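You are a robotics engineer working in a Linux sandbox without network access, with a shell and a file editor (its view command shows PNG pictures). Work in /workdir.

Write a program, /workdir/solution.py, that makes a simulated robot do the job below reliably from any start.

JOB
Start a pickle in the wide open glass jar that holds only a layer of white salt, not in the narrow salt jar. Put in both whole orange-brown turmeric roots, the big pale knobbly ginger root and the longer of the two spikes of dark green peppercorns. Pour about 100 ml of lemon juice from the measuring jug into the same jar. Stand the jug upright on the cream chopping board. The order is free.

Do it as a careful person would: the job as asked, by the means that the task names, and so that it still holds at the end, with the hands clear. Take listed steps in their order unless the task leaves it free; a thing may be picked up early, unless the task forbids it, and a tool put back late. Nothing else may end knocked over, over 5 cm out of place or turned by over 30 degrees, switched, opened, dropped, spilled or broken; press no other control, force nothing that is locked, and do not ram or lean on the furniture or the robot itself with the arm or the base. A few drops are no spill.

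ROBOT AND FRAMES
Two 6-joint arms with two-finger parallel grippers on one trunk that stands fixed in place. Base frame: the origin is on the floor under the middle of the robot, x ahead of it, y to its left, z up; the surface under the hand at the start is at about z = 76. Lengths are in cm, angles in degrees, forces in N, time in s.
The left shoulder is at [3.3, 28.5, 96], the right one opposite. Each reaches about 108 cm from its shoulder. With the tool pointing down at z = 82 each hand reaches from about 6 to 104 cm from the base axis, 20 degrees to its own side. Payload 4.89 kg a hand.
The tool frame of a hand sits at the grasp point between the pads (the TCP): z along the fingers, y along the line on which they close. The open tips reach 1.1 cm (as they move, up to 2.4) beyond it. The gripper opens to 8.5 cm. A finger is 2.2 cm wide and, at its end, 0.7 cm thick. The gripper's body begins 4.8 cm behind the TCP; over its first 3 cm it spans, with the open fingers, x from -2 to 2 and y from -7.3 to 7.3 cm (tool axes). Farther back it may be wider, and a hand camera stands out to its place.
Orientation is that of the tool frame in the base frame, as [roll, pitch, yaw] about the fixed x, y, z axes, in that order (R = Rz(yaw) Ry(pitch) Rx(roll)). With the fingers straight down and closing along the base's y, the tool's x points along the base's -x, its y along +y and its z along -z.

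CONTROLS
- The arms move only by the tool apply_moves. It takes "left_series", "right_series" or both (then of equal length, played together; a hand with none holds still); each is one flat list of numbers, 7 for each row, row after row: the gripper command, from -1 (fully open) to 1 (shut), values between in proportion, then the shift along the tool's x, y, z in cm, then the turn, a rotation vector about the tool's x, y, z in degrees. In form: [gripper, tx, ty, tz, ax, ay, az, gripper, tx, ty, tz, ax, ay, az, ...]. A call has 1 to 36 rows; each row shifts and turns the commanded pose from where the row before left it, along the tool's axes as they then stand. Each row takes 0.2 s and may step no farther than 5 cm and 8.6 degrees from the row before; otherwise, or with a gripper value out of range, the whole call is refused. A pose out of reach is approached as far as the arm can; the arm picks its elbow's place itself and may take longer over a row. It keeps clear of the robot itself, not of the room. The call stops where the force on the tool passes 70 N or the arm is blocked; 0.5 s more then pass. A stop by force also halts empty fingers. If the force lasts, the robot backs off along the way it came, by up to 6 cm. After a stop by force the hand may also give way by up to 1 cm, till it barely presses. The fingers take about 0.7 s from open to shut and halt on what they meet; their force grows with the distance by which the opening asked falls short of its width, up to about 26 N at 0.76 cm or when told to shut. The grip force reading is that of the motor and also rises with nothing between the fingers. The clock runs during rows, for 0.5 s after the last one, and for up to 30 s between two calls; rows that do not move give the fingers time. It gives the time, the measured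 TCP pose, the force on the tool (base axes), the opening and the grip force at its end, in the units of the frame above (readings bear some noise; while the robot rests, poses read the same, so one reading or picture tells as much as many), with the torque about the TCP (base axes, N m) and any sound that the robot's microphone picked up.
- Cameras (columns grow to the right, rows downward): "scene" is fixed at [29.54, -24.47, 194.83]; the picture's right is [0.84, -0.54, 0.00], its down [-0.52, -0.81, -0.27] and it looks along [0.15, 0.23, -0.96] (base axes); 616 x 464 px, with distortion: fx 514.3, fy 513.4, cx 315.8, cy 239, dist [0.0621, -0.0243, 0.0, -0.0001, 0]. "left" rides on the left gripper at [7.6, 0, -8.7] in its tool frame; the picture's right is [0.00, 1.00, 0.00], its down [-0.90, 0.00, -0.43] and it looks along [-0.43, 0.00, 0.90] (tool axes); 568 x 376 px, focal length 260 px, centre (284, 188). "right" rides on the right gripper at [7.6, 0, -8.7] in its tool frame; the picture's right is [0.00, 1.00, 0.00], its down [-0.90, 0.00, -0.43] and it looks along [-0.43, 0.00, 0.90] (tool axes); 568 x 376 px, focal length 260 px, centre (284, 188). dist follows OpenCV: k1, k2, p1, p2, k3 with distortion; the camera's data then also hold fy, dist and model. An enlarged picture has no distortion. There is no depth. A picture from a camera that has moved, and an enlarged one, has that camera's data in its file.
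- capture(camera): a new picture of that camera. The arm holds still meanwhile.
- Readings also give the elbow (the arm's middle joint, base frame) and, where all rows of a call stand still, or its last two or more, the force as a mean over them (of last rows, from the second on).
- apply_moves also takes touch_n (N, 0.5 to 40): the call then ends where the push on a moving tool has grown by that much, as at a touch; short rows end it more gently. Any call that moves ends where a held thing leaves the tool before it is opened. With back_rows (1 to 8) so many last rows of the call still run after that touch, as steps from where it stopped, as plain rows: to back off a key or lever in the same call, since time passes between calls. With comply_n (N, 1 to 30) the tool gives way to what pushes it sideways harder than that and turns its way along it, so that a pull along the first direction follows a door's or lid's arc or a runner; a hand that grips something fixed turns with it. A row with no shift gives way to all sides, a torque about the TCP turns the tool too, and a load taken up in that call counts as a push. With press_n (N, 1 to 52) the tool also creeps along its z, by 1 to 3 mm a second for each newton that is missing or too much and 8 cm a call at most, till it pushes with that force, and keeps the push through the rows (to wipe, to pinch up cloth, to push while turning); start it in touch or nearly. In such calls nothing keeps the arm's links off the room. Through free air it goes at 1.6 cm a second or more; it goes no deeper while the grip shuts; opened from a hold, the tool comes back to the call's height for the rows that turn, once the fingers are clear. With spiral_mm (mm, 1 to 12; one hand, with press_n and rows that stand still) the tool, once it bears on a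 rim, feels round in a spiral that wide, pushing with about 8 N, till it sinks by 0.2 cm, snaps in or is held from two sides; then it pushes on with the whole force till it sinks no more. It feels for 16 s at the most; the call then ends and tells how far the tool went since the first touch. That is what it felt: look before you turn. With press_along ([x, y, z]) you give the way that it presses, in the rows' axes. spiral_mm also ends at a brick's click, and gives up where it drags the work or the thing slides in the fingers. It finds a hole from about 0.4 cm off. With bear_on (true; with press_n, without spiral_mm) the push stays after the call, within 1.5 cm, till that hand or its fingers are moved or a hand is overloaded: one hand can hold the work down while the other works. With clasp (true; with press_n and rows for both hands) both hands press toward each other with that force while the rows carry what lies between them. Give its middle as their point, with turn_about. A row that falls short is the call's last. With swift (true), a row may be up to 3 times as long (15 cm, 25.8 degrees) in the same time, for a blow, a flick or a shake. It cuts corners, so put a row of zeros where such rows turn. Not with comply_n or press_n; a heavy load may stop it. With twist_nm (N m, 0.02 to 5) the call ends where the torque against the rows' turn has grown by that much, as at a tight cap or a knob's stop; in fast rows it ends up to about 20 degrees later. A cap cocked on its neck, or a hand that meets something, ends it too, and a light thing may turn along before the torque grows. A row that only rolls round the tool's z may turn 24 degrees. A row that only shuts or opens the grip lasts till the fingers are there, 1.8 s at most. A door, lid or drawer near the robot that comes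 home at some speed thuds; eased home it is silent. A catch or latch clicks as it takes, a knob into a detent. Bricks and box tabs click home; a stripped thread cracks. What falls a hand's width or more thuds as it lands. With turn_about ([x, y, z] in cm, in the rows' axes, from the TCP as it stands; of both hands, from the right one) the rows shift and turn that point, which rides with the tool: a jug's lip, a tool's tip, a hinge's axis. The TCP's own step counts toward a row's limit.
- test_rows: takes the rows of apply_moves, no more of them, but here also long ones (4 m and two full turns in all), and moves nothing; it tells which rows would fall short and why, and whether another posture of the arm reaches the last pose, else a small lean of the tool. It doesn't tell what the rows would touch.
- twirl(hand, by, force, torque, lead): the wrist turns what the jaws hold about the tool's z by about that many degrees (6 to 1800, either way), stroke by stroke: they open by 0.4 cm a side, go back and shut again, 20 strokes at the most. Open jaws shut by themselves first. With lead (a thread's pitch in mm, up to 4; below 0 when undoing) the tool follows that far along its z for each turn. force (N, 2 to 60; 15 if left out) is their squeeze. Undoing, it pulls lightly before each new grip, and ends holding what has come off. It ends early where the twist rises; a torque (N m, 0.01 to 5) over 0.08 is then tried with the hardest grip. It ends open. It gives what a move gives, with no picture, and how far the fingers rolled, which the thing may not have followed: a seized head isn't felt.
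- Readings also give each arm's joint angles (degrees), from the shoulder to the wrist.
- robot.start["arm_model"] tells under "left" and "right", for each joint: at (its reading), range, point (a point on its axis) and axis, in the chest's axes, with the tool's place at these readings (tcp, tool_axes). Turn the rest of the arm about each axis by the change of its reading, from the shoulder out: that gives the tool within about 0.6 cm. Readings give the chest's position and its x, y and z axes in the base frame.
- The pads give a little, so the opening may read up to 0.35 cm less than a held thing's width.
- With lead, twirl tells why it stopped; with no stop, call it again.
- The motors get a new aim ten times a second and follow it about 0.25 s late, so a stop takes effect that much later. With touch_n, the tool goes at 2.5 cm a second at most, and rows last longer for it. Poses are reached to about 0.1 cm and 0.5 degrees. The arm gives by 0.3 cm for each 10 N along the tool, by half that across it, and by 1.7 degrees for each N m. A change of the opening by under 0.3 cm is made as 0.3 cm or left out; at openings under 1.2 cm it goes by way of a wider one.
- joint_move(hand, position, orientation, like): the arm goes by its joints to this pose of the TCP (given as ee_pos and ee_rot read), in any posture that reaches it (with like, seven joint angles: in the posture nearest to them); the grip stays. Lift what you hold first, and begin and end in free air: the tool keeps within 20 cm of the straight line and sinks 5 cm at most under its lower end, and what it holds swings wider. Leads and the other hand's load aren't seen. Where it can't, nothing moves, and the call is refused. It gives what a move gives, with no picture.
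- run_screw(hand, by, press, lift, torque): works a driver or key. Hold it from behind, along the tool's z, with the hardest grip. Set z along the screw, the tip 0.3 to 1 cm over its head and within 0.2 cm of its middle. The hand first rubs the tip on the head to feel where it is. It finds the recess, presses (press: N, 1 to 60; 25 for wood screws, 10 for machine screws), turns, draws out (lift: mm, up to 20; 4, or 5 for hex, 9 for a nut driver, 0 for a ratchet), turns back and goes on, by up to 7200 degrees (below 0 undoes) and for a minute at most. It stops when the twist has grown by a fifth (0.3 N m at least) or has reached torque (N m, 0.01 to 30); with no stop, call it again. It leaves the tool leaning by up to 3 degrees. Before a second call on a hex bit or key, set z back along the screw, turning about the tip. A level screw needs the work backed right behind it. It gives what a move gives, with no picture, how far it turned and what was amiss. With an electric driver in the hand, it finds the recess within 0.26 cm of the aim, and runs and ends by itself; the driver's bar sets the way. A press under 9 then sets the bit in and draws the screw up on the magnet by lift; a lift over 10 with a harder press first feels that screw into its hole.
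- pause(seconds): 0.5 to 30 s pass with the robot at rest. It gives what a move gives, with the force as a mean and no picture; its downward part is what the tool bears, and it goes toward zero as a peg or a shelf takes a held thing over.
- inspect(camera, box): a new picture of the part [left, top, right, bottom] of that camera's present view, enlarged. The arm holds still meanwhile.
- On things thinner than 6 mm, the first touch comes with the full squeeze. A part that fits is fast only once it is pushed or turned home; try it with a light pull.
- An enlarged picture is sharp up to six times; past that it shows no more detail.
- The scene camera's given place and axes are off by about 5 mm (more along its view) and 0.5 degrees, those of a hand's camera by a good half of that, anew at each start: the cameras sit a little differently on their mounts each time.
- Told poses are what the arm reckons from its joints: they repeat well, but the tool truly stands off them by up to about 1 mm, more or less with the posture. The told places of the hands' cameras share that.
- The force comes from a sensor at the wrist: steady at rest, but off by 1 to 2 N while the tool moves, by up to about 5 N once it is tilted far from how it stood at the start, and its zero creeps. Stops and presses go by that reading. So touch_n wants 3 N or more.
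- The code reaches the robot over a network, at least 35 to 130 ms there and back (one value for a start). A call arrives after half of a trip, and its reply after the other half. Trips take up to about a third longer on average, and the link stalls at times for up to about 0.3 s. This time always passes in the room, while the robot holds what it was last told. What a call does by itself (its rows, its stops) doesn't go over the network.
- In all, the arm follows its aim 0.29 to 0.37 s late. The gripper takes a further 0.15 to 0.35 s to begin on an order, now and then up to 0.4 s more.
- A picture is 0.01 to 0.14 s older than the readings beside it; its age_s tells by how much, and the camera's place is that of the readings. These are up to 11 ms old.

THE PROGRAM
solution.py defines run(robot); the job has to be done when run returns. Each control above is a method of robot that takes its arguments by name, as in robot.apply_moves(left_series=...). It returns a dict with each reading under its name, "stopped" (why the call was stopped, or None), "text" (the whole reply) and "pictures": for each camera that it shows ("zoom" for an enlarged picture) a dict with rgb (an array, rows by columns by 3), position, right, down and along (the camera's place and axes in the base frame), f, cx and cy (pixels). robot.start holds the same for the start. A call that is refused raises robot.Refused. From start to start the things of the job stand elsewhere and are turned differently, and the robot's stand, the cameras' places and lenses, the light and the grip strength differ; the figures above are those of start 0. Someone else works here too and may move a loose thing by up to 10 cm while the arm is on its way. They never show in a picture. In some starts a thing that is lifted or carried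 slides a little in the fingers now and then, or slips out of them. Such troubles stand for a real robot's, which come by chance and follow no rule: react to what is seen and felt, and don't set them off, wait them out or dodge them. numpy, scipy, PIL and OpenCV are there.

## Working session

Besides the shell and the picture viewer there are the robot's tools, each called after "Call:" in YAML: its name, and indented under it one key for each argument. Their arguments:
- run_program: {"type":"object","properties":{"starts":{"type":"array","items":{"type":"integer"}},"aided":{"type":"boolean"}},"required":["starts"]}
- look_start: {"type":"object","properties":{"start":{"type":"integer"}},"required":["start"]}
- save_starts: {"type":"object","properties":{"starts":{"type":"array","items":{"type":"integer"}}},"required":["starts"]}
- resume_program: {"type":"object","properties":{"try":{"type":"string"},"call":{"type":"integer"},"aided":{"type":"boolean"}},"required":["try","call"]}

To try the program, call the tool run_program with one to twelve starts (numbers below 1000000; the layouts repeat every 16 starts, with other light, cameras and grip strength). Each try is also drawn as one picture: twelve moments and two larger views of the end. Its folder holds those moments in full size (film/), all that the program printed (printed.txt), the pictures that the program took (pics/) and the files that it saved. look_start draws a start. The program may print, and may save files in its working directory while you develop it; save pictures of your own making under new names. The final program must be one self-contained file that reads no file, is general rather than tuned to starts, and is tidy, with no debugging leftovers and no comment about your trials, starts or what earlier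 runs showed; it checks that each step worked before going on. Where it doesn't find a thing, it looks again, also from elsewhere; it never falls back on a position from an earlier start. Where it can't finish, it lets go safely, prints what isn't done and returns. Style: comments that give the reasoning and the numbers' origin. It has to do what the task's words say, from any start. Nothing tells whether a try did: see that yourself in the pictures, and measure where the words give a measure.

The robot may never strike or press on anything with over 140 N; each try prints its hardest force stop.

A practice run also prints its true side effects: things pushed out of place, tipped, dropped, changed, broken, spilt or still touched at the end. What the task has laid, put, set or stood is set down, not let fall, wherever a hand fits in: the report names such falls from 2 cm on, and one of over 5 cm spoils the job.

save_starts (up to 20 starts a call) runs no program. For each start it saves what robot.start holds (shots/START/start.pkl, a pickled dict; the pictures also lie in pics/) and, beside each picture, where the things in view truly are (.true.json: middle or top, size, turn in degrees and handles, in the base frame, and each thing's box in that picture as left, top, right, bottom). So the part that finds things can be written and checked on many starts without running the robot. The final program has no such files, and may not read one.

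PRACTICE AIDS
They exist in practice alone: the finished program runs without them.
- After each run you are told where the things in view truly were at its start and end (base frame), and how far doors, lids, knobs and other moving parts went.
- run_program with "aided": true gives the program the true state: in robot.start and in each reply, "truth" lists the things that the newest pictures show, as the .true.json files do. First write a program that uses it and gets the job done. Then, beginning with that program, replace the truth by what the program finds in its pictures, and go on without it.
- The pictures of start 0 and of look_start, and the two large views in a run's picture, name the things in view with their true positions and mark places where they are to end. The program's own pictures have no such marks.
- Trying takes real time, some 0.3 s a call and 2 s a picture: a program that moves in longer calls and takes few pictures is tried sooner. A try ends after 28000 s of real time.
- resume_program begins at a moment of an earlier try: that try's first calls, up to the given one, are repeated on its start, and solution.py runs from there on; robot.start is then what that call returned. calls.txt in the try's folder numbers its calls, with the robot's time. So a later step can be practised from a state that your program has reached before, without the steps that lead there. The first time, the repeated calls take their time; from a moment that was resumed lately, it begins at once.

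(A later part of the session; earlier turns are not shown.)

```bash
cd /workdir; cat runs/013_start4/log.txt | cut -c1-330; echo; cat runs/013_start5/log.txt | cut -c1-330; tail -5 runs/013_start4/calls.txt runs/013_start5/calls.txt; ls runs/013_start5/*.pkl | head -20
```

```text
[16] survey [71.75 11.99] [52.95 -0.21 76.07] 295.63 Board(centre=array([ 91. , -17.5]), yaw=-1) {'jar': [array([92.61,  0.05])], 'jug': [], 'turmeric': [array([ 62.18, -12.67]), array([ 41.81, -37.52]), array([100.05,  37.4 ]), array([103.83,  37.93])], 'spike': [array([ 83.21, -17.44]), array([ 91. , -17.5])], 'ginger': [array
[33] pick spike right [ 85.31 -18.92  79.45  -0.     0.   140.  ] 1.57
[42] gripped 1.16
[45] lifted 1.16
[54] lower -1.5 60 [ 0.   -0.2   0.83] -105
[61] low 1.16 0.0
[70] new area 6.78
[73] jug [53.21 -0.03 76.16] 149.89 301.79 0.0
[83] approach left -90.0 (array([-0.27, -0.29,  0.  ]), 1.6993809764211676, 304.3399385687718)
[89] clamp 3.94 (array([-0.12,  4.77,  3.64]), array([-0.22, -1.51,  2.77]), 1)
[92] clamp 3.94 (array([0.  , 4.8 , 3.61]), array([-0.09, -1.47,  2.76]), 0)
[107] clamp 3.88 (array([-0.21,  4.63,  4.96]), array([-0.98, -1.56,  3.87]), 1)
[120] poured 40 301.79 58.56 (array([-0.19,  4.67,  5.01]), array([-0.92, -1.51,  3.91]), 42)
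  !! play 135.0 set_jug_down stopped in row 14 (left hand): the force on the tool changed by as much as was asked; the commanded pose now l [ 0.03  0.    2.25 -0.16  0.33 -0.09] [0.0, -0.2, -1.1] []
[135] set True 1.25 [0.0, -0.2, -1.1] (array([-0.12,  4.72,  4.93]), array([-0.88, -1.5 ,  3.92]), 1)
time_s: 135.0
left_ee_pos: [58.38, -3.45, 86.51]
left_ee_rot: [176.2, 0.2, -120.2]
left_force: [0.0, -0.2, -1.1]
left_wrist_torque: [0.01, -0.02, 0.01]
left_finger_gap: 3.88
left_grip_force: 40.7
left_joint angles: [29.9, 36.5, 0.0, 82.2, 114.9, 90.2, 89.7]
left_elbow: [27.61, 28.8, 130.09]
right_ee_pos: [30.16, -54.22, 118.07]
right_ee_rot: [179.9, -0.1, -179.9]
right_force: [0.5, -0.4, -0.6]
rig
Traceback (most recent call last):
  File "solution.py", line 1536, in run
    try: _run(Spy(robot))
         ~~~~^^^^^^^^^^^^
  File "solution.py", line 1553, in _run
    attempt(job,job.put_in,'spike'); attempt(job,job.pour); attempt(job,job.stand_jug); job.park(); print('end')
                                     ~~~~~~~^^^^^^^^^^^^^^
  File "solution.py", line 1450, in attempt
    step(*arguments)
    ~~~~^^^^^^^^^^^^
  File "solution.py", line 1373, in pour
    self.set_jug_down(self.bring_over_board() or self.taken_from)
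    ~~~~~~~~~~~~~~~~~^^^^^^^^^^^^^^^^^^^^^^^^^^^^^^^^^^^^^^^^^^^^
  File "solution.py", line 1400, in set_jug_down
    RELEASE(self)
    ~~~~~~~^^^^^^
  File "solution.py", line 1545, in RELEASE
    SHOW(job,'touch'); job.arms.wait(1); SHOW(job,'wait')
    ~~~~^^^^^^^^^^^^^
  File "solution.py", line 1542, in SHOW
    DBG(job,tag,[(t['centre'],t['yaw'],t['tilt'],t['foot_top_z']) for t in TRUE('measuring jug')],[(t['top'],t['yaw']) for t in TRUE('chopping board')],job.arms.gap(job.hand),job.arms.reading[job.hand+'_force'],job.arms.measured(job.hand)[:3])
                                                                                                    ~^^^^^^^
KeyError: 'top'

[14] survey [67.04 20.87] [42.77 13.97 76.64] 253.1 Board(centre=array([86.5 , -8.25]), yaw=-2) {'jar': [array([22.26, -5.95]), array([87.89,  9.29])], 'jug': [], 'turmeric': [array([ 59.62, -19.88]), array([45.4 , -0.05])], 'spike': [array([ 90.36, -10.7 ]), array([86.5 , -8.25])], 'ginger': [array([56.17, -2.72])]}
[36] pick spike right [ 89.83 -12.78  79.45   0.     0.    80.  ] 1.52
[44] gripped 1.15
[47] lifted 1.15
[54] lower -1.27 60 [ 0.   -0.2   0.83] -90
[61] low 1.15 0.0
[69] new area 5.32
[72] jug [43.26 14.24 76.02] 68.54 238.52 0.0
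[81] approach left -90.0 (array([-0.51, -0.14,  0.65]), 1.9853080003105674, 258.06766094889656)
[89] clamp 3.97 (array([-0.13,  4.79,  3.47]), array([-0.46, -1.5 ,  2.72]), 2)
[92] clamp 3.97 (array([-0.16,  4.81,  3.54]), array([-0.49, -1.47,  2.76]), 2)
[99]   no sight jar [67.31 21.19] v 12 [('find_jar', 33, array([65.43, 20.72,  5.16])), ('find_jar', 32, array([65.43, 20.71,  5.16])), ('find_jar', 33, array([65.43, 20.72,  5.17])), ('find_jar', 30, array([65.43, 20.68,  5.14])), ('find_jar', 30, array([65.42, 20.7 ,  5.14])), ('find_jar', 30, array([65.43, 20.68,  5.14]))]
Trouble: the jar is not in sight.
  !! play 108.8 set_jug_down stopped in row 23 (left hand): the force on the tool changed by as much as was asked; the commanded pose now l [ 0.07 -0.1   1.03  0.33 -0.02 -0.23] [-0.8, 0.6, -3.0] []
[109] set True 0.03 [-0.8, 0.6, -3.0] (array([-0.14,  4.71,  3.55]), array([-0.47, -1.47,  2.77]), 2)
time_s: 108.8
left_ee_pos: [40.53, 8.18, 85.15]
left_ee_rot: [176.4, 0.3, 158.3]
left_force: [-0.8, 0.6, -3.0]
left_wrist_torque: [-0.16, -0.02, 0.0]
left_finger_gap: 3.97
left_grip_force: 33.2
left_joint angles: [30.2, 13.0, 0.0, 122.7, 135.5, 93.6, 8.5]
left_elbow: [13.9, 36.61, 137.4]
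right_ee_pos: [29.98, -54.03, 118.01]
right_ee_rot: [179.7, 0.0, -180.0]
right_force: [0.1, 0.2, 0.0]
right_wri
[109] touch [([42.5, 12.7, 81.9], -108.0, 2, [75.8, 87.9])] [([84.8, -7.8, 76.8], 88.0)] 3.97 [-0.8, 0.6, -3.0] [40.53  8.18 85.15]
[110] wait [([42.5, 12.7, 81.9], -108.0, 2, [75.8, 87.9])] [([84.8, -7.8, 76.8], 88.0)] 3.97 [-0.9, 0.4, -3.3] [40.53  8.17 85.15]
[111] open 3.7 [([42.5, 12.7, 81.9], -108.0, 1, [75.9, 87.8])] [([84.8, -7.8, 76.8], 88.0)] 3.97 [-0.8, 0.2, -3.5] [40.53  8.16 85.15]
[113] open 4.0 [([42.5, 12.8, 81.8], -108.0, 0, [76.0, 87.6])] [([84.8, -7.8, 76.8], 88.0)] 4.03 [-0.6, 1.2, 0.4] [40.56  8.18 85.2 ]
[114] open 4.3 [([42.5, 12.8, 81.8], -108.0, 0, [76.0, 87.6])] [([84.8, -7.8, 76.8], 88.0)] 4.35 [-1.0, 0.0, -0.3] [40.56  8.18 85.14]
[116] open 4.8 [([42.5, 12.8, 81.8], -108.0, 0, [76.0, 87.6])] [([84.8, -7.8, 76.8], 88.0)] 4.83 [-1.0, 0.1, -0.4] [40.56  8.18 85.14]
[117] open 5.5 [([42.5, 12.8, 81.8], -108.0, 0, [76.0, 87.6])] [([84.8, -7.8, 76.8], 88.0)] 5.57 [-1.0, -0.1, -0.5] [40.56  8.18 85.14]
[118] open 6.5 [([42.5, 12.8, 81.8], -108.0, 0, [76.0, 87.6])] [([84.8, -7.8, 76.8], 88.0)] 6.56 [-0.9, -0.2, -0.5] [40.56  8.19 85.14]
[123] watch [([42.5, 12.8, 81.8], -108.0, 0, [76.0, 87.6])] [([84.8, -7.8, 76.8], 88.0)] 6.56 [-0.7, -0.4, -0.7] [40.46  8.28 92.02]
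[124] watch [([42.5, 12.8, 81.8], -108.0, 0, [76.0, 87.6])] [([84.8, -7.8, 76.8], 88.0)] 6.56 [-0.7, -0.5, -0.7] [40.46  8.28 92.02]
[125] watch [([42.5, 12.8, 81.8], -108.0, 0, [76.0, 87.6])] [([84.8, -7.8, 76.8], 88.0)] 6.56 [-0.8, -0.6, -0.8] [40.46  8.28 92.02]
[126] watch [([42.5, 12.8, 81.8], -108.0, 0, [76.0, 87.6])] [([84.8, -7.8, 76.8], 88.0)] 6.56 [-0.7, -0.4, -0.8] [40.46  8.28 92.02]
[127] watch [([42.5, 12.8, 81.8], -108.0, 0, [76.0, 87.6])] [([84.8, -7.8, 76.8], 88.0)] 6.56 [-0.8, -0.4, -0.9] [40.46  8.28 92.02]
[142] survey [66.96 20.91] [42.58 13.81 76.65] 251.52 Board(centre=array([86.5 , -8.25]), yaw=-2) {'jar': [array([22.27, -5.97]), array([87.99,  9.31])], 'jug': [], 'turmeric': [array([ 59.63, -19.89]), array([45.4, -0.1])], 'spike': [array([86.5 , -8.25])], 'ginger': [array([56.21, -2.73])]}
[144] jug [42.58 13.8  76.68] 71.63 252.17 0.0
[147] approach left -90.0 (array([-0.07,  0.13,  0.09]), -0.934997611026688, 253.52192943200103)
[154] clamp 3.97 (array([-0.14,  4.74,  4.03]), array([-0.31, -1.48,  3.27]), 1)
[157] clamp 3.97 (array([-0.17,  4.78,  4.12]), array([-0.33, -1.44,  3.26]), 1)
[164]   no sight jar [66.96 20.91] v 19 [('find_jar', 33, array([65.39, 20.69,  5.17])), ('find_jar', 30, array([65.36, 20.71,  5.15])), ('find_jar', 33, array([65.39, 20.68,  5.17])), ('find_jar', 30, array([65.37, 20.68,  5.13])), ('find_jar', 28, array([65.37, 20.68,  5.13])), ('find_jar', 30, array([65.38, 20.67,  5.14]))]
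Trouble: the jar is not in sight.
  !! play 173.8 set_jug_down stopped in row 23 (left hand): the force on the tool changed by as much as was asked; the commanded pose now l [ 0.06 -0.04  0.87 -0.29  0.1   0.06] [-0.2, 0.1, -3.4] []
[174] set True -0.13 [-0.2, 0.1, -3.4] (array([-0.15,  4.8 ,  4.05]), array([-0.35, -1.52,  3.26]), 1)
time_s: 173.8
left_ee_pos: [40.6, 7.96, 85.65]
left_ee_rot: [176.5, -0.3, 161.7]
left_force: [-0.2, 0.1, -3.4]
left_wrist_torque: [-0.11, 0.03, 0.01]
left_finger_gap: 3.97
left_grip_force: 33.3
left_joint angles: [30.3, 12.9, 0.0, 121.6, 133.4, 93.4, 12.0]
left_elbow: [13.8, 36.61, 137.41]
right_ee_pos: [29.98, -54.03, 118.0]
right_ee_rot: [179.7, 0.0, -180.0]
right_force: [0.2, 0.6, 0.2]
right_wr
[174] touch [([42.3, 12.7, 81.9], -106.0, 1, [75.9, 87.9])] [([84.8, -7.8, 76.8], 88.0)] 3.97 [-0.2, 0.1, -3.4] [40.6   7.96 85.65]
[175] wait [([42.3, 12.7, 81.9], -106.0, 1, [75.9, 87.9])] [([84.8, -7.8, 76.8], 88.0)] 3.97 [-0.4, 0.4, -3.5] [40.6   7.95 85.65]
[177] open 3.7 [([42.3, 12.7, 81.9], -106.0, 1, [75.9, 87.9])] [([84.8, -7.8, 76.8], 88.0)] 3.97 [-0.4, 0.3, -3.4] [40.6   7.95 85.65]
[179] open 4.0 [([42.3, 12.7, 81.8], -106.0, 0, [76.0, 87.6])] [([84.8, -7.8, 76.8], 88.0)] 4.06 [0.4, 1.3, -0.4] [40.63  7.96 85.69]
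[180] open 4.3 [([42.3, 12.7, 81.8], -106.0, 0, [76.0, 87.6])] [([84.8, -7.8, 76.8], 88.0)] 4.35 [-0.3, 0.4, -0.6] [40.63  7.96 85.68]
[181] open 4.8 [([42.3, 12.7, 81.8], -106.0, 0, [76.0, 87.6])] [([84.8, -7.8, 76.8], 88.0)] 4.83 [-0.1, 0.2, -0.6] [40.63  7.97 85.68]
[182] open 5.5 [([42.3, 12.7, 81.8], -106.0, 0, [76.0, 87.6])] [([84.8, -7.8, 76.8], 88.0)] 5.57 [-0.2, 0.3, -0.8] [40.63  7.97 85.68]
[184] open 6.5 [([42.3, 12.7, 81.8], -106.0, 0, [76.0, 87.6])] [([84.8, -7.8, 76.8], 88.0)] 6.56 [-0.3, 0.3, -0.6] [40.63  7.97 85.68]
[188] watch [([42.3, 12.7, 81.8], -106.0, 0, [76.0, 87.6])] [([84.8, -7.8, 76.8], 88.0)] 6.56 [-0.9, 0.1, -1.3] [40.57  8.02 92.74]
[190] watch [([42.3, 12.7, 81.8], -106.0, 0, [76.0, 87.6])] [([84.8, -7.8, 76.8], 88.0)] 6.56 [-0.8, 0.2, -1.1] [40.57  8.02 92.74]
[190] watch [([42.3, 12.7, 81.8], -106.0, 0, [76.0, 87.6])] [([84.8, -7.8, 76.8], 88.0)] 6.56 [-0.9, -0.1, -1.1] [40.57  8.02 92.74]
[192] watch [([42.3, 12.7, 81.8], -106.0, 0, [76.0, 87.6])] [([84.8, -7.8, 76.8], 88.0)] 6.56 [-1.0, 0.0, -1.2] [40.57  8.02 92.74]
[193] watch [([42.3, 12.7, 81.8], -106.0, 0, [76.0, 87.6])] [([84.8, -7.8, 76.8], 88.0)] 6.56 [-0.9, 0.0, -1.1] [40.57  8.02 92.74]
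[206] survey [66.92 20.9 ] [42.33 13.78 76.67] 251.6 Board(centre=array([86.5 , -8.25]), yaw=-2) {'jar': [array([22.31, -6.  ]), array([87.97,  9.25])], 'jug': [], 'turmeric': [array([ 59.63, -19.87]), array([45.37, -0.05])], 'spike': [array([86.5 , -8.25])], 'ginger': [array([56.18, -2.68])]}
[208] jug [42.32 13.77 76.69] 73.61 251.83 0.0
[211] approach left -90.0 (array([-0.05,  0.05,  0.04]), -0.24279964079698857, 254.7715322681106)
[218] clamp 3.97 (array([-0.05,  4.76,  4.32]), array([-0.27, -1.5 ,  3.4 ]), 1)
[221] clamp 3.97 (array([-0.01,  4.75,  4.25]), array([-0.3 , -1.48,  3.37]), 0)
[228]   no sight jar [66.92 20.9 ] v 26 [('find_jar', 34, array([65.35, 20.7 ,  5.17])), ('find_jar', 36, array([67.38, 21.35,  5.13])), ('find_jar', 33, array([65.36, 20.7 ,  5.17])), ('find_jar', 29, array([65.33, 20.69,  5.12])), ('find_jar', 30, array([65.33, 20.68,  5.12])), ('find_jar', 28, array([65.33, 20.69,  5.12]))]
Trouble: the jar is not in sight.
  !! play 238.6 set_jug_down stopped in row 22 (left hand): the force on the tool changed by as much as was asked; the commanded pose now l [0.04 0.05 1.01 0.21 0.04 0.1 ] [0.0, -0.1, -3.2] []
[239] set True 0.01 [0.0, -0.1, -3.2] (array([-0.05,  4.69,  4.3 ]), array([-0.32, -1.54,  3.31]), 0)
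time_s: 238.6
left_ee_pos: [40.55, 7.87, 85.8]
left_ee_rot: [176.4, 0.2, 163.7]
left_force: [0.0, -0.1, -3.2]
left_wrist_torque: [-0.17, 0.01, 0.0]
left_finger_gap: 3.97
left_grip_force: 33.2
left_joint angles: [30.5, 12.7, 0.0, 121.6, 133.6, 93.5, 14.2]
left_elbow: [13.7, 36.7, 137.51]
right_ee_pos: [29.98, -54.03, 118.0]
right_ee_rot: [179.7, 0.0, -180.0]
right_force: [0.1, -0.2, 0.3]
right_wris
[239] touch [([42.0, 12.6, 81.8], -104.0, 0, [76.0, 87.7])] [([84.8, -7.8, 76.8], 88.0)] 3.97 [0.0, -0.1, -3.2] [40.55  7.87 85.8 ]
[240] wait [([42.0, 12.6, 81.8], -104.0, 0, [76.0, 87.7])] [([84.8, -7.8, 76.8], 88.0)] 3.97 [-0.4, -0.2, -3.1] [40.56  7.87 85.8 ]
[242] open 3.7 [([42.0, 12.6, 81.8], -104.0, 0, [76.0, 87.6])] [([84.8, -7.8, 76.8], 88.0)] 3.97 [-0.5, 0.0, -3.1] [40.57  7.9  85.81]
[244] open 4.0 [([42.1, 12.6, 81.8], -104.0, 0, [76.0, 87.6])] [([84.8, -7.8, 76.8], 88.0)] 4.03 [-0.6, -0.3, 0.0] [40.58  7.89 85.83]
[245] open 4.3 [([42.1, 12.6, 81.8], -104.0, 0, [76.0, 87.6])] [([84.8, -7.8, 76.8], 88.0)] 4.32 [-0.6, -0.4, 0.1] [40.58  7.89 85.83]
[247] open 4.8 [([42.1, 12.6, 81.8], -104.0, 0, [76.0, 87.6])] [([84.8, -7.8, 76.8], 88.0)] 4.83 [-0.7, -0.3, 0.0] [40.58  7.89 85.83]
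[248] open 5.5 [([42.1, 12.6, 81.8], -104.0, 0, [76.0, 87.6])] [([84.8, -7.8, 76.8], 88.0)] 5.5 [-0.4, -0.4, -0.1] [40.58  7.89 85.83]
[249] open 6.5 [([42.1, 12.6, 81.8], -104.0, 0, [76.0, 87.6])] [([84.8, -7.8, 76.8], 88.0)] 6.53 [-0.6, -0.4, 0.1] [40.58  7.89 85.83]
[254] watch [([42.1, 12.6, 81.8], -104.0, 0, [76.0, 87.6])] [([84.8, -7.8, 76.8], 88.0)] 6.53 [-0.9, -0.1, -0.9] [40.54  7.89 92.77]
[255] watch [([42.1, 12.6, 81.8], -104.0, 0, [76.0, 87.6])] [([84.8, -7.8, 76.8], 88.0)] 6.53 [-1.1, -0.4, -0.9] [40.54  7.89 92.77]
[256] watch [([42.1, 12.6, 81.8], -104.0, 0, [76.0, 87.6])] [([84.8, -7.8, 76.8], 88.0)] 6.53 [-0.9, -0.2, -0.9] [40.54  7.89 92.77]
[257] watch [([42.1, 12.6, 81.8], -104.0, 0, [76.0, 87.6])] [([84.8, -7.8, 76.8], 88.0)] 6.53 [-1.0, 0.0, -0.7] [40.54  7.89 92.77]
[258] watch [([42.1, 12.6, 81.8], -104.0, 0, [76.0, 87.6])] [([84.8, -7.8, 76.8], 88.0)] 6.53 [-1.0, -0.1, -0.8] [40.54  7.89 92.77]
[272] survey [66.91 20.89] [42.03 13.75 76.64] 253.77 Board(centre=array([86.5 , -8.25]), yaw=-2) {'jar': [array([22.18, -5.99]), array([87.97,  9.32])], 'jug': [], 'turmeric': [array([ 59.6, -19.9]), array([45.44, -0.09])], 'spike': [array([86.5 , -8.25])], 'ginger': [array([56.17, -2.76])]}
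[275] jug [42.03 13.72 76.66] 75.57 252.24 0.0
[278] approach left -90.0 (array([-0.07,  0.05,  0.18]), -1.108849138677101, 251.62913203701393)
[285] clamp 3.97 (array([-0.04,  4.78,  4.08]), array([-0.22, -1.44,  3.31]), 1)
[288] clamp 3.97 (array([-0.02,  4.81,  4.1 ]), array([-0.23, -1.51,  3.33]), 1)
[295]   no sight jar [66.91 20.89] v 33 [('find_jar', 32, array([65.4 , 20.71,  5.16])), ('find_jar', 32, array([65.38, 20.73,  5.14])), ('find_jar', 30, array([65.4 , 20.72,  5.16])), ('find_jar', 29, array([65.36, 20.71,  5.11])), ('find_jar', 28, array([65.35, 20.71,  5.1 ])), ('find_jar', 30, array([65.4 , 20.67,  5.14]))]
Trouble: the jar is not in sight.
  !! play 305.3 set_jug_down stopped in row 23 (left hand): the force on the tool changed by as much as was asked; the commanded pose now l [ 0.08 -0.12  0.94  0.06 -0.12  0.13] [-0.6, 0.4, -3.1] []
[305] set True -0.06 [-0.6, 0.4, -3.1] (array([-0.09,  4.74,  4.19]), array([-0.24, -1.48,  3.32]), 1)
time_s: 305.3
left_ee_pos: [40.48, 7.6, 85.7]
left_ee_rot: [176.6, 0.1, 165.7]
left_force: [-0.6, 0.4, -3.1]
left_wrist_torque: [-0.18, -0.08, -0.02]
left_finger_gap: 3.97
left_grip_force: 32.7
left_joint angles: [30.7, 12.9, 0.0, 121.4, 133.6, 93.3, 16.3]
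left_elbow: [13.79, 36.49, 137.42]
right_ee_pos: [29.98, -54.03, 118.01]
right_ee_rot: [179.7, 0.0, -180.0]
right_force: [0.3, 0.0, 0.4]
right_
[305] touch [([41.8, 12.4, 81.8], -103.0, 1, [75.9, 87.8])] [([84.8, -7.8, 76.8], 88.0)] 3.97 [-0.6, 0.4, -3.1] [40.48  7.6  85.7 ]
[307] wait [([41.8, 12.4, 81.8], -103.0, 1, [75.9, 87.8])] [([84.8, -7.8, 76.8], 88.0)] 3.97 [-0.8, 0.5, -3.3] [40.48  7.6  85.7 ]
[309] open 3.7 [([41.7, 12.5, 81.9], -103.0, 1, [75.9, 87.8])] [([84.8, -7.8, 76.8], 88.0)] 3.97 [-0.9, -1.0, -3.2] [40.44  7.67 85.72]
[310] open 4.0 [([41.7, 12.5, 81.8], -102.0, 0, [76.0, 87.6])] [([84.8, -7.8, 76.8], 88.0)] 4.03 [-0.7, 1.1, 0.1] [40.46  7.69 85.66]
[312] open 4.3 [([41.7, 12.5, 81.8], -102.0, 0, [76.0, 87.6])] [([84.8, -7.8, 76.8], 88.0)] 4.35 [-0.8, 0.0, -0.1] [40.46  7.69 85.66]
[314] open 4.8 [([41.7, 12.5, 81.8], -102.0, 0, [76.0, 87.6])] [([84.8, -7.8, 76.8], 88.0)] 4.83 [-0.8, 0.0, -0.3] [40.46  7.69 85.66]
[315] open 5.5 [([41.7, 12.5, 81.8], -102.0, 0, [76.0, 87.6])] [([84.8, -7.8, 76.8], 88.0)] 5.57 [-0.9, 0.0, -0.2] [40.46  7.69 85.66]
[316] open 6.5 [([41.7, 12.5, 81.8], -102.0, 0, [76.0, 87.6])] [([84.8, -7.8, 76.8], 88.0)] 6.56 [-0.9, -0.1, -0.2] [40.46  7.69 85.66]
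[321] watch [([41.7, 12.5, 81.8], -102.0, 0, [76.0, 87.6])] [([84.8, -7.8, 76.8], 88.0)] 6.56 [-1.1, 0.7, -0.7] [40.37  7.75 92.71]
[322] watch [([41.7, 12.5, 81.8], -102.0, 0, [76.0, 87.6])] [([84.8, -7.8, 76.8], 88.0)] 6.56 [-1.3, 0.8, -0.7] [40.37  7.75 92.71]
[323] watch [([41.7, 12.5, 81.8], -102.0, 0, [76.0, 87.6])] [([84.8, -7.8, 76.8], 88.0)] 6.56 [-1.2, 0.9, -0.6] [40.37  7.75 92.71]
[324] watch [([41.7, 12.5, 81.8], -102.0, 0, [76.0, 87.6])] [([84.8, -7.8, 76.8], 88.0)] 6.56 [-1.3, 0.7, -0.6] [40.37  7.75 92.71]
[325] watch [([41.7, 12.5, 81.8], -102.0, 0, [76.0, 87.6])] [([84.8, -7.8, 76.8], 88.0)] 6.56 [-1.1, 0.7, -0.6] [40.37  7.75 92.71]
[340] survey [66.95 20.88] [41.63 13.6  76.67] 251.02 Board(centre=array([86.5 , -8.25]), yaw=-2) {'jar': [array([22.24, -5.95]), array([87.88,  9.33])], 'jug': [], 'turmeric': [array([ 59.61, -19.87]), array([45.41, -0.04])], 'spike': [array([86.5 , -8.25])], 'ginger': [array([56.2 , -2.67])]}
[342] jug [41.64 13.61 76.68] 77.8 251.25 0.0
[346] approach left -90.0 (array([-0.07,  0.03,  0.07]), 0.2738890283899309, 255.03512312709748)
[352] clamp 3.97 (array([-0.16,  4.79,  4.13]), array([-0.43, -1.46,  3.33]), 2)
[355] clamp 3.97 (array([-0.18,  4.8 ,  4.17]), array([-0.44, -1.45,  3.29]), 1)
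[367] board (Board(centre=array([85.75, -7.75]), yaw=174), array([85.75, -7.75])) [83.5  -8.15 76.8 ] (array([-0.17,  4.82,  4.21]), array([-0.46, -1.43,  3.33]), 1)
  !! play 373.9 set_jug_down stopped in row 18 (left hand): the force on the tool changed by as much as was asked; the commanded pose now l [-0.1  -0.17  1.67  0.1  -0.39 -0.  ] [-1.2, 0.0, -1.5] []
[374] set True 0.67 [-1.2, 0.0, -1.5] (array([-0.19,  4.77,  4.2 ]), array([-0.47, -1.48,  3.38]), 1)
time_s: 373.9
left_ee_pos: [81.78, -2.28, 86.57]
left_ee_rot: [176.1, 0.0, 15.0]
left_force: [-1.2, 0.0, -1.5]
left_wrist_torque: [0.02, -0.24, 0.0]
left_finger_gap: 3.97
left_grip_force: 33.2
left_joint angles: [20.6, 60.4, 0.0, 39.4, 102.0, 86.8, -144.3]
left_elbow: [40.3, 28.3, 116.99]
right_ee_pos: [29.98, -54.03, 118.0]
right_ee_rot: [179.7, 0.0, -180.0]
right_force: [-0.3, 0.5, 0.6]
right_wr
Traceback (most recent call last):
  File "solution.py", line 1536, in run
    try: _run(Spy(robot))
         ~~~~^^^^^^^^^^^^
  File "solution.py", line 1553, in _run
    attempt(job,job.put_in,'spike'); attempt(job,job.pour); attempt(job,job.stand_jug); job.park(); print('end')
                                                            ~~~~~~~^^^^^^^^^^^^^^^^^^^
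  File "solution.py", line 1450, in attempt
    step(*arguments)
    ~~~~^^^^^^^^^^^^
  File "solution.py", line 1419, in stand_jug
    self.set_jug_down(stand)
    ~~~~~~~~~~~~~~~~~^^^^^^^
  File "solution.py", line 1400, in set_jug_down
    RELEASE(self)
    ~~~~~~~^^^^^^
  File "solution.py", line 1545, in RELEASE
    SHOW(job,'touch'); job.arms.wait(1); SHOW(job,'wait')
    ~~~~^^^^^^^^^^^^^
  File "solution.py", line 1542, in SHOW
    DBG(job,tag,[(t['centre'],t['yaw'],t['tilt'],t['foot_top_z']) for t in TRUE('measuring jug')],[(t['top'],t['yaw']) for t in TRUE('chopping board')],job.arms.gap(job.hand),job.arms.reading[job.hand+'_force'],job.arms.measured(job.hand)[:3])
                                                                                                    ~^^^^^^^
KeyError: 'top'
runs/013_start5/v001_survey-_run.pkl
runs/013_start5/v002_sight-sight.pkl
runs/013_start5/v003_sight-sight.pkl
runs/013_start5/v004_sight-sight.pkl
runs/013_start5/v005_sight-sight.pkl
runs/013_start5/v006_sight-sight.pkl
runs/013_start5/v007_sight-sight.pkl
runs/013_start5/v008_sight-sight.pkl
runs/013_start5/v009_sight-sight.pkl
runs/013_start5/v010_take_jug-pour.pkl
runs/013_start5/v011_sight-sight.pkl
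runs/013_start5/v012_sight-sight.pkl
runs/013_start5/v013_survey-attempt.pkl
runs/013_start5/v014_sight-sight.pkl
runs/013_start5/v015_sight-sight.pkl
runs/013_start5/v016_sight-sight.pkl
runs/013_start5/v017_take_jug-pour.pkl
runs/013_start5/v018_sight-sight.pkl
runs/013_start5/v019_sight-sight.pkl
runs/013_start5/v020_survey-attempt.pkltail: option used in invalid context -- 5
```

```bash
cd /workdir && ls -la dev && wc -l dev/p*.py && cat dev/p1_head.py dev/p2_kin.py
```

```text
total 172
drwxr-xr-x 2 agent agent  4096 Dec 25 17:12 .
drwxr-xr-x 9 agent agent  4096 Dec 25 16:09 ..
-rw-r--r-- 1 agent agent  3887 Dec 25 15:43 base.py
-rw-r--r-- 1 agent agent  1075 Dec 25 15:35 e1.py
-rw-r--r-- 1 agent agent  1251 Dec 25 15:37 e2.py
-rw-r--r-- 1 agent agent  1791 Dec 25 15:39 e3.py
-rw-r--r-- 1 agent agent  1135 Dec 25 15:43 e4.py
-rw-r--r-- 1 agent agent  1778 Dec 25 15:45 e5.py
-rw-r--r-- 1 agent agent   779 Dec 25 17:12 exp1.py
-rw-r--r-- 1 agent agent   609 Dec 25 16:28 inhand.py
-rw-r--r-- 1 agent agent   538 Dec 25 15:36 kin_test.py
-rw-r--r-- 1 agent agent   853 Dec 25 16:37 lib.py
-rw-r--r-- 1 agent agent   174 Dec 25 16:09 mk.sh
-rw-r--r-- 1 agent agent   560 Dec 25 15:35 mont.py
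-rw-r--r-- 1 agent agent  1209 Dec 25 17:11 p1_head.py
-rw-r--r-- 1 agent agent 10432 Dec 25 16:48 p2_kin.py
-rw-r--r-- 1 agent agent  9684 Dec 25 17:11 p3_vis.py
-rw-r--r-- 1 agent agent  7983 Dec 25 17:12 p4_glass.py
-rw-r--r-- 1 agent agent 10862 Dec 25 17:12 p5_plan.py
-rw-r--r-- 1 agent agent  5055 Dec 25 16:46 p6_arms.py
-rw-r--r-- 1 agent agent 24732 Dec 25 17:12 p7_job.py
-rw-r--r-- 1 agent agent  1828 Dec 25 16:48 plantest.py
-rw-r--r-- 1 agent agent  1469 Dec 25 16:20 pourtest.py
-rw-r--r-- 1 agent agent   918 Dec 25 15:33 sheet.py
-rw-r--r-- 1 agent agent  3665 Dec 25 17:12 shim.py
-rw-r--r-- 1 agent agent   724 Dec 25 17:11 t.py
-rw-r--r-- 1 agent agent  1396 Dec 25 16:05 tv.py
-rw-r--r-- 1 agent agent   796 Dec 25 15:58 vis0.py
-rw-r--r-- 1 agent agent   646 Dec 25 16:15 vm.py
   32 dev/p1_head.py
  225 dev/p2_kin.py
  204 dev/p3_vis.py
  176 dev/p4_glass.py
  220 dev/p5_plan.py
  101 dev/p6_arms.py
  517 dev/p7_job.py
   24 dev/plantest.py
   26 dev/pourtest.py
 1525 total
"""Start a pickle: roots and pepper spike into the wide jar, 100 ml of juice after them,
then the jug onto the chopping board.

Lengths are in cm, angles in degrees. One arm works while the other is parked. The scene
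camera tells roughly where things are; the working hand's camera measures each of them
again just before it is touched, since it may have been moved in the meantime.
"""
from dataclasses import dataclass
from itertools import product

import cv2
import numpy as np
from scipy.optimize import least_squares
from scipy.spatial.transform import Rotation

# ------------------------------------------------------------------ sizes of the things
# Measured on side views of the things. Heights count from a thing's own foot.

TABLE = 76.0
BOARD_TOP = TABLE + 0.8
BOARD_SIZE = (27.4, 14.7)
JAR_RADIUS, JAR_MOUTH, JAR_RIM = 6.05, 5.05, TABLE + 15.2   # outside, inside the neck, top
JUG_FLOOR, JUG_RIM, JUG_RADIUS = 0.3, 11.5, 4.8
JUG_LIP, JUG_HANDLE = 5.6, 8.2      # from the axis to the spout's tip and the handle's back
THICKNESS = {"turmeric": 1.7, "spike": 1.2, "ginger": 2.9}

WANTED_ML = 100.0


class Trouble(Exception):
    """A step did not work; the text says what was seen or felt."""


# ------------------------------------------------------------------------------- poses
# A pose is [x, y, z, lean x, lean y, yaw]. The yaw is the heading of the tool's -x (away
# from its camera) with the fingers down; the lean then swings the fingers toward that
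# level direction. Such poses interpolate linearly, and a held jug stays upright at lean 0.

UP = np.array([0.0, 0.0, 1.0])
FINGERS_DOWN = np.diag([-1.0, 1.0, -1.0])


def heading(angle):
    return np.stack([np.cos(np.radians(angle)), np.sin(np.radians(angle))], -1)


def bearing(vector):
    return np.degrees(np.arctan2(vector[1], vector[0]))


def wrap(angle):
    return (angle + 180.0) % 360.0 - 180.0


def apart(a, b):
    return np.linalg.norm(np.asarray(a)[..., :2] - np.asarray(b)[..., :2], axis=-1)


def make_pose(xy, z, yaw, lean=(0.0, 0.0)):
    return np.array([xy[0], xy[1], z, lean[0], lean[1], yaw], float)


def raised(pose, by):
    return pose + [0, 0, by, 0, 0, 0]


def alike(a, b, cm, degrees):
    turned = max(apart(a[3:], b[3:]), abs(wrap(a[5] - b[5])))
    return np.linalg.norm(a[:3] - b[:3]) < cm and turned < degrees


def at_height(xy, z):
    return np.concatenate([xy, np.broadcast_to(z, np.shape(xy)[:-1])[..., None]], -1)


def axes_of(poses):
    """The tool's axes, as columns, for one pose or many."""
    zero = np.zeros_like(poses[..., 5])
    lean = Rotation.from_rotvec(np.stack([poses[..., 4], -poses[..., 3], zero], -1), degrees=True)
    yaw = Rotation.from_rotvec(np.stack([zero, zero, poses[..., 5]], -1), degrees=True)
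    return (lean * yaw).as_matrix() @ FINGERS_DOWN


def pose_from(position, axes):
    z = axes[:, 2]
    lean = z[:2] / max(np.hypot(*z[:2]), 1e-9) * np.degrees(np.arccos(np.clip(-z[2], -1, 1)))
    back = Rotation.from_rotvec([-lean[1], lean[0], 0], degrees=True).apply(-axes[:, 0])
    return make_pose(position, position[2], bearing(back), lean)


def to_base(poses, points):
    """Points given in the tool's frame, in the base frame."""
    return points @ np.swapaxes(axes_of(poses), -1, -2) + poses[..., None, :3]


def to_tool(pose, points):
    return (points - pose[:3]) @ axes_of(pose)


def along_path(waypoints, step, turn, eased=False):
    """Poses from the first waypoint to the last, at most step cm and turn degrees apart."""
    waypoints = np.array(waypoints)
    waypoints[:, 5] = np.unwrap(waypoints[:, 5], period=360)
    change = np.diff(waypoints, axis=0)
    turned = np.linalg.norm(change[:, 3:5], axis=1) + np.abs(change[:, 5])
    cost = np.maximum(np.linalg.norm(change[:, :3], axis=1) / step, turned / turn) + 1e-6
    marks = np.concatenate([[0], np.cumsum(cost)])
    ramp = np.array([0.1, 0.3, 0.5, 0.7, 0.9] if eased else [])     # a second up to speed
    cruise = np.ones(max(int(np.ceil(marks[-1] - 2 * ramp.sum())), 1))
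    done = np.cumsum(np.concatenate([[0], ramp, cruise, ramp[::-1]]))
    return np.stack([np.interp(done / done[-1] * marks[-1], marks, w) for w in waypoints.T], 1)


# ---------------------------------------------------------------------- reach and room
# Link lengths and joint ranges are those of robot.start["arm_model"]. The left arm is the
# mirror image of the right one.

HANDS = ("left", "right")
SHOULDER = {"left": np.array([6.0, 42.0, 96.0]), "right": np.array([6.0, -42.0, 96.0])}
UPPER_ARM, FOREARM, WRIST_SIDE, WRIST_LINK, HAND_LENGTH = 42.5, 39.2, 13.4, 10.0, 24.2
# The ranges less a margin, which also keeps off the stretched elbow and the straight wrist.
JOINT_LOW = np.array([-100, -70, 8, -55, 12, -170])
JOINT_HIGH = np.array([120, 100, 155, 262, 168, 170])
PARKED = {"left": make_pose((30, 54), 118, 0), "right": make_pose((30, -54), 118, 0)}
LINK_RADIUS = 6.0


def solve_arm(hand, poses):
    """Joint angles (NaN out of reach) and points along the arm, from the shoulder out."""
    mirror = np.array([1, -1 if hand == "left" else 1, 1])
    axes = axes_of(poses)
    x, z = axes[..., 0] * mirror, axes[..., 2] * mirror
    wrist = (poses[:, :3] - SHOULDER[hand]) * mirror - HAND_LENGTH * z

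    def dot(a, b):
        return np.sum(a * b, -1)

    with np.errstate(invalid="ignore"):
        q1 = np.arctan2(wrist[:, 1], wrist[:, 0]) - np.arcsin(WRIST_SIDE / apart(wrist, [0, 0]))
        out = at_height(heading(np.degrees(q1)), 0.0)
        side = np.cross(UP, out)
        pitch = np.arctan2(-dot(z, out), -z[:, 2])
        link = out * np.cos(pitch)[:, None] - UP * np.sin(pitch)[:, None]
        end = wrist - WRIST_LINK * link - WRIST_SIDE * side
        q3 = np.arccos((dot(end, end) - UPPER_ARM ** 2 - FOREARM ** 2) / (2 * UPPER_ARM * FOREARM))
    q2 = (np.arctan2(dot(end, out), end[:, 2])
          - np.arctan2(FOREARM * np.sin(q3), UPPER_ARM + FOREARM * np.cos(q3)))
    q5 = np.arccos(np.clip(dot(z, side), -1, 1))
    q6 = np.arctan2(dot(np.cross(x, link), z), -dot(link, x))
    elbow = UPPER_ARM * (out * np.sin(q2)[:, None] + UP * np.cos(q2)[:, None])
    points = [elbow * k + WRIST_SIDE * side for k in np.linspace(0, 1, 5)]
    points += [elbow + (end - elbow) * k for k in np.linspace(0, 1, 5)]
    points += [end + WRIST_SIDE * side, wrist]
    return (np.degrees(np.stack([q1, q2, q3, q2 + q3 - pitch, q5, q6], 1)),
            np.stack(points, 1) * mirror + SHOULDER[hand])


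def joint_slack(joints):
    """Degrees left to the nearest limit, pose by pose; negative out of reach."""
    return np.nan_to_num(np.minimum(joints - JOINT_LOW, JOINT_HIGH - joints).min(1), nan=-90.0)


def slack(hand, *poses):
    return joint_slack(solve_arm(hand, np.array(poses))[0]).min()


def first_in_reach(hand, poses):
    """The first of some poses at which the elbow is still well bent."""
    return poses[np.argmax(np.nan_to_num(solve_arm(hand, poses)[0][:, 2]) > JOINT_LOW[2] + 12)]


def leaning_out(hand, pose):
    """The pose with the fingers leant ever farther away from the shoulder, which adds reach."""
    outward = heading(bearing(pose[:3] - SHOULDER[hand]))
    return pose + np.arange(0, 55, 5)[:, None] * [0, 0, 0, *outward, 0]


def fingertip(gap):
    """How far the tips reach beyond the TCP: they swing forward as they close."""
    return np.interp(gap, [2.0, 3.5, 5.5, 8.5], [2.4, 2.3, 2.0, 1.1])


def hand_points(gap):
    """Points on the gripper's outline in the tool frame (measured with the other camera)."""
    half, tip = gap / 2, fingertip(gap)
    corners = np.array([[1.1, half + 0.7, tip], [1.1, half + 1.4, tip - 0.8],
                        [1.2, half + 1.4, tip - 4.0], [1.4, half + 3.1, tip - 4.9],
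                        [1.2, 6.3 + 0.2 * half, tip - 9.3]])
    finger = np.concatenate([np.linspace(a, b, 4) for a, b in zip(corners, corners[1:])])
    rings = [at_height(3.9 * heading(np.arange(0, 360, 45)), z) for z in (-10, -14, -18)]
    boxes = [[x, y, z] for y in (-1.7, 1.7)
             for x, z in ((-5.6, -8.3), (-5.6, -12.3), (6.3, -9.3), (8.8, -8.2), (10, -10.6))]
    palm = [[x, y, -4.8] for x in (-2, 2) for y in (-2, 0, 2)]
    return np.concatenate([finger * [i, j, 1] for i in (-1, 1) for j in (-1, 1)]
                          + rings + [boxes, palm])


def room(hand, poses, carried, obstacles):
    """Pose by pose, the least distance of the arm and of what it carries (points in the
    tool frame) from the obstacles (upright cylinders: x, y, radius, top) and the robot."""
    links = np.nan_to_num(solve_arm(hand, poses)[1])
    moving = to_base(poses, carried)
    points = np.concatenate([moving, links[:, 7:]], 1)
    radius = np.repeat([0.0, LINK_RADIUS], [moving.shape[1], links.shape[1] - 7])
    least = links[:, 7:, 2].min(1) - LINK_RADIUS - TABLE - 3     # low things lie about
    for x, y, size, top in obstacles:
        aside, above = apart(points, [x, y]) - size, points[..., 2] - top
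        distance = np.where((aside > 0) & (above > 0), np.hypot(aside, above),
                            np.maximum(aside, above))
        least = np.minimum(least, (distance - radius).min(1))
    other = HANDS[hand == "left"]
    idle = np.concatenate([solve_arm(other, PARKED[other][None])[1][0],
                           to_base(PARKED[other], np.outer([0, -8, -16], UP))])
    to_idle = np.linalg.norm(points[:, ::3, None] - idle, axis=-1).min((1, 2)) - 2.5 * LINK_RADIUS
    to_own = np.linalg.norm(moving[:, ::2, None] - links[:, None, :10], axis=-1).min((1, 2))
    to_trunk = moving[..., 0].min(1) - 12.0
    return np.min([least, to_idle, to_own - LINK_RADIUS, to_trunk], axis=0)


def find_route(hand, start, goal, carried, obstacles, upright=False, not_over=None):
    """Waypoints of a free way from start to goal, or None.

    A short way may be straight. A long one goes up till all that is carried is higher than
    the jar, wherever that now stands, and if need be higher still or round the side. The
    wrist turns whichever way its range allows.
    """
    cruise = JAR_RIM + 3 + start[2] - to_base(start, carried)[:, 2].min()
    across = np.array([*heading(bearing(goal - start) + 90), 0, 0, 0, 0])
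    turn = wrap(goal[5] - start[5])
    heights = [TABLE] * int(apart(start, goal) < 12) + [cruise, cruise + 7, cruise + 14]

    def lifted(pose, height):
        top = raised(pose, max(height - pose[2], 0))
        return first_in_reach(hand, np.linspace(top, pose, 12) if upright else leaning_out(hand, top))

    for side, height, spin in product((0, 8, -8, 16, -16, 26, -26), heights,
                                      (turn, turn - np.copysign(360, turn))):
        end = np.append(goal[:5], start[5] + spin)
        middle = (start + end) / 2 + side * across
        between = (start, middle, end) if height > TABLE else (middle,)
        route = [start, *(lifted(pose, height) for pose in between), end]
        poses = along_path(route, 2.5, 8.0)
        joints = solve_arm(hand, poses)[0]
        spare = joint_slack(joints)
        if spare.min() < min(0, spare[0]) or not np.abs(np.diff(joints, axis=0)).max() < 25:
            continue
        free = room(hand, poses, carried, obstacles)
        if free[-1] < 0.3:
            return None
        if not_over is not None:
            free = np.minimum(free, apart(poses, not_over) - JUG_RADIUS)
        # 3 cm of room on the way; near the ends no more than the ends have themselves.
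        near = [f - 0.3 + 0.15 * np.linalg.norm(poses[:, :3] - p[:3], axis=1)
                for f, p in ((free[0], start), (free[-1], end))]
        if np.all(free >= np.minimum(3.0, np.minimum(*near))):
            return route
    return None
```

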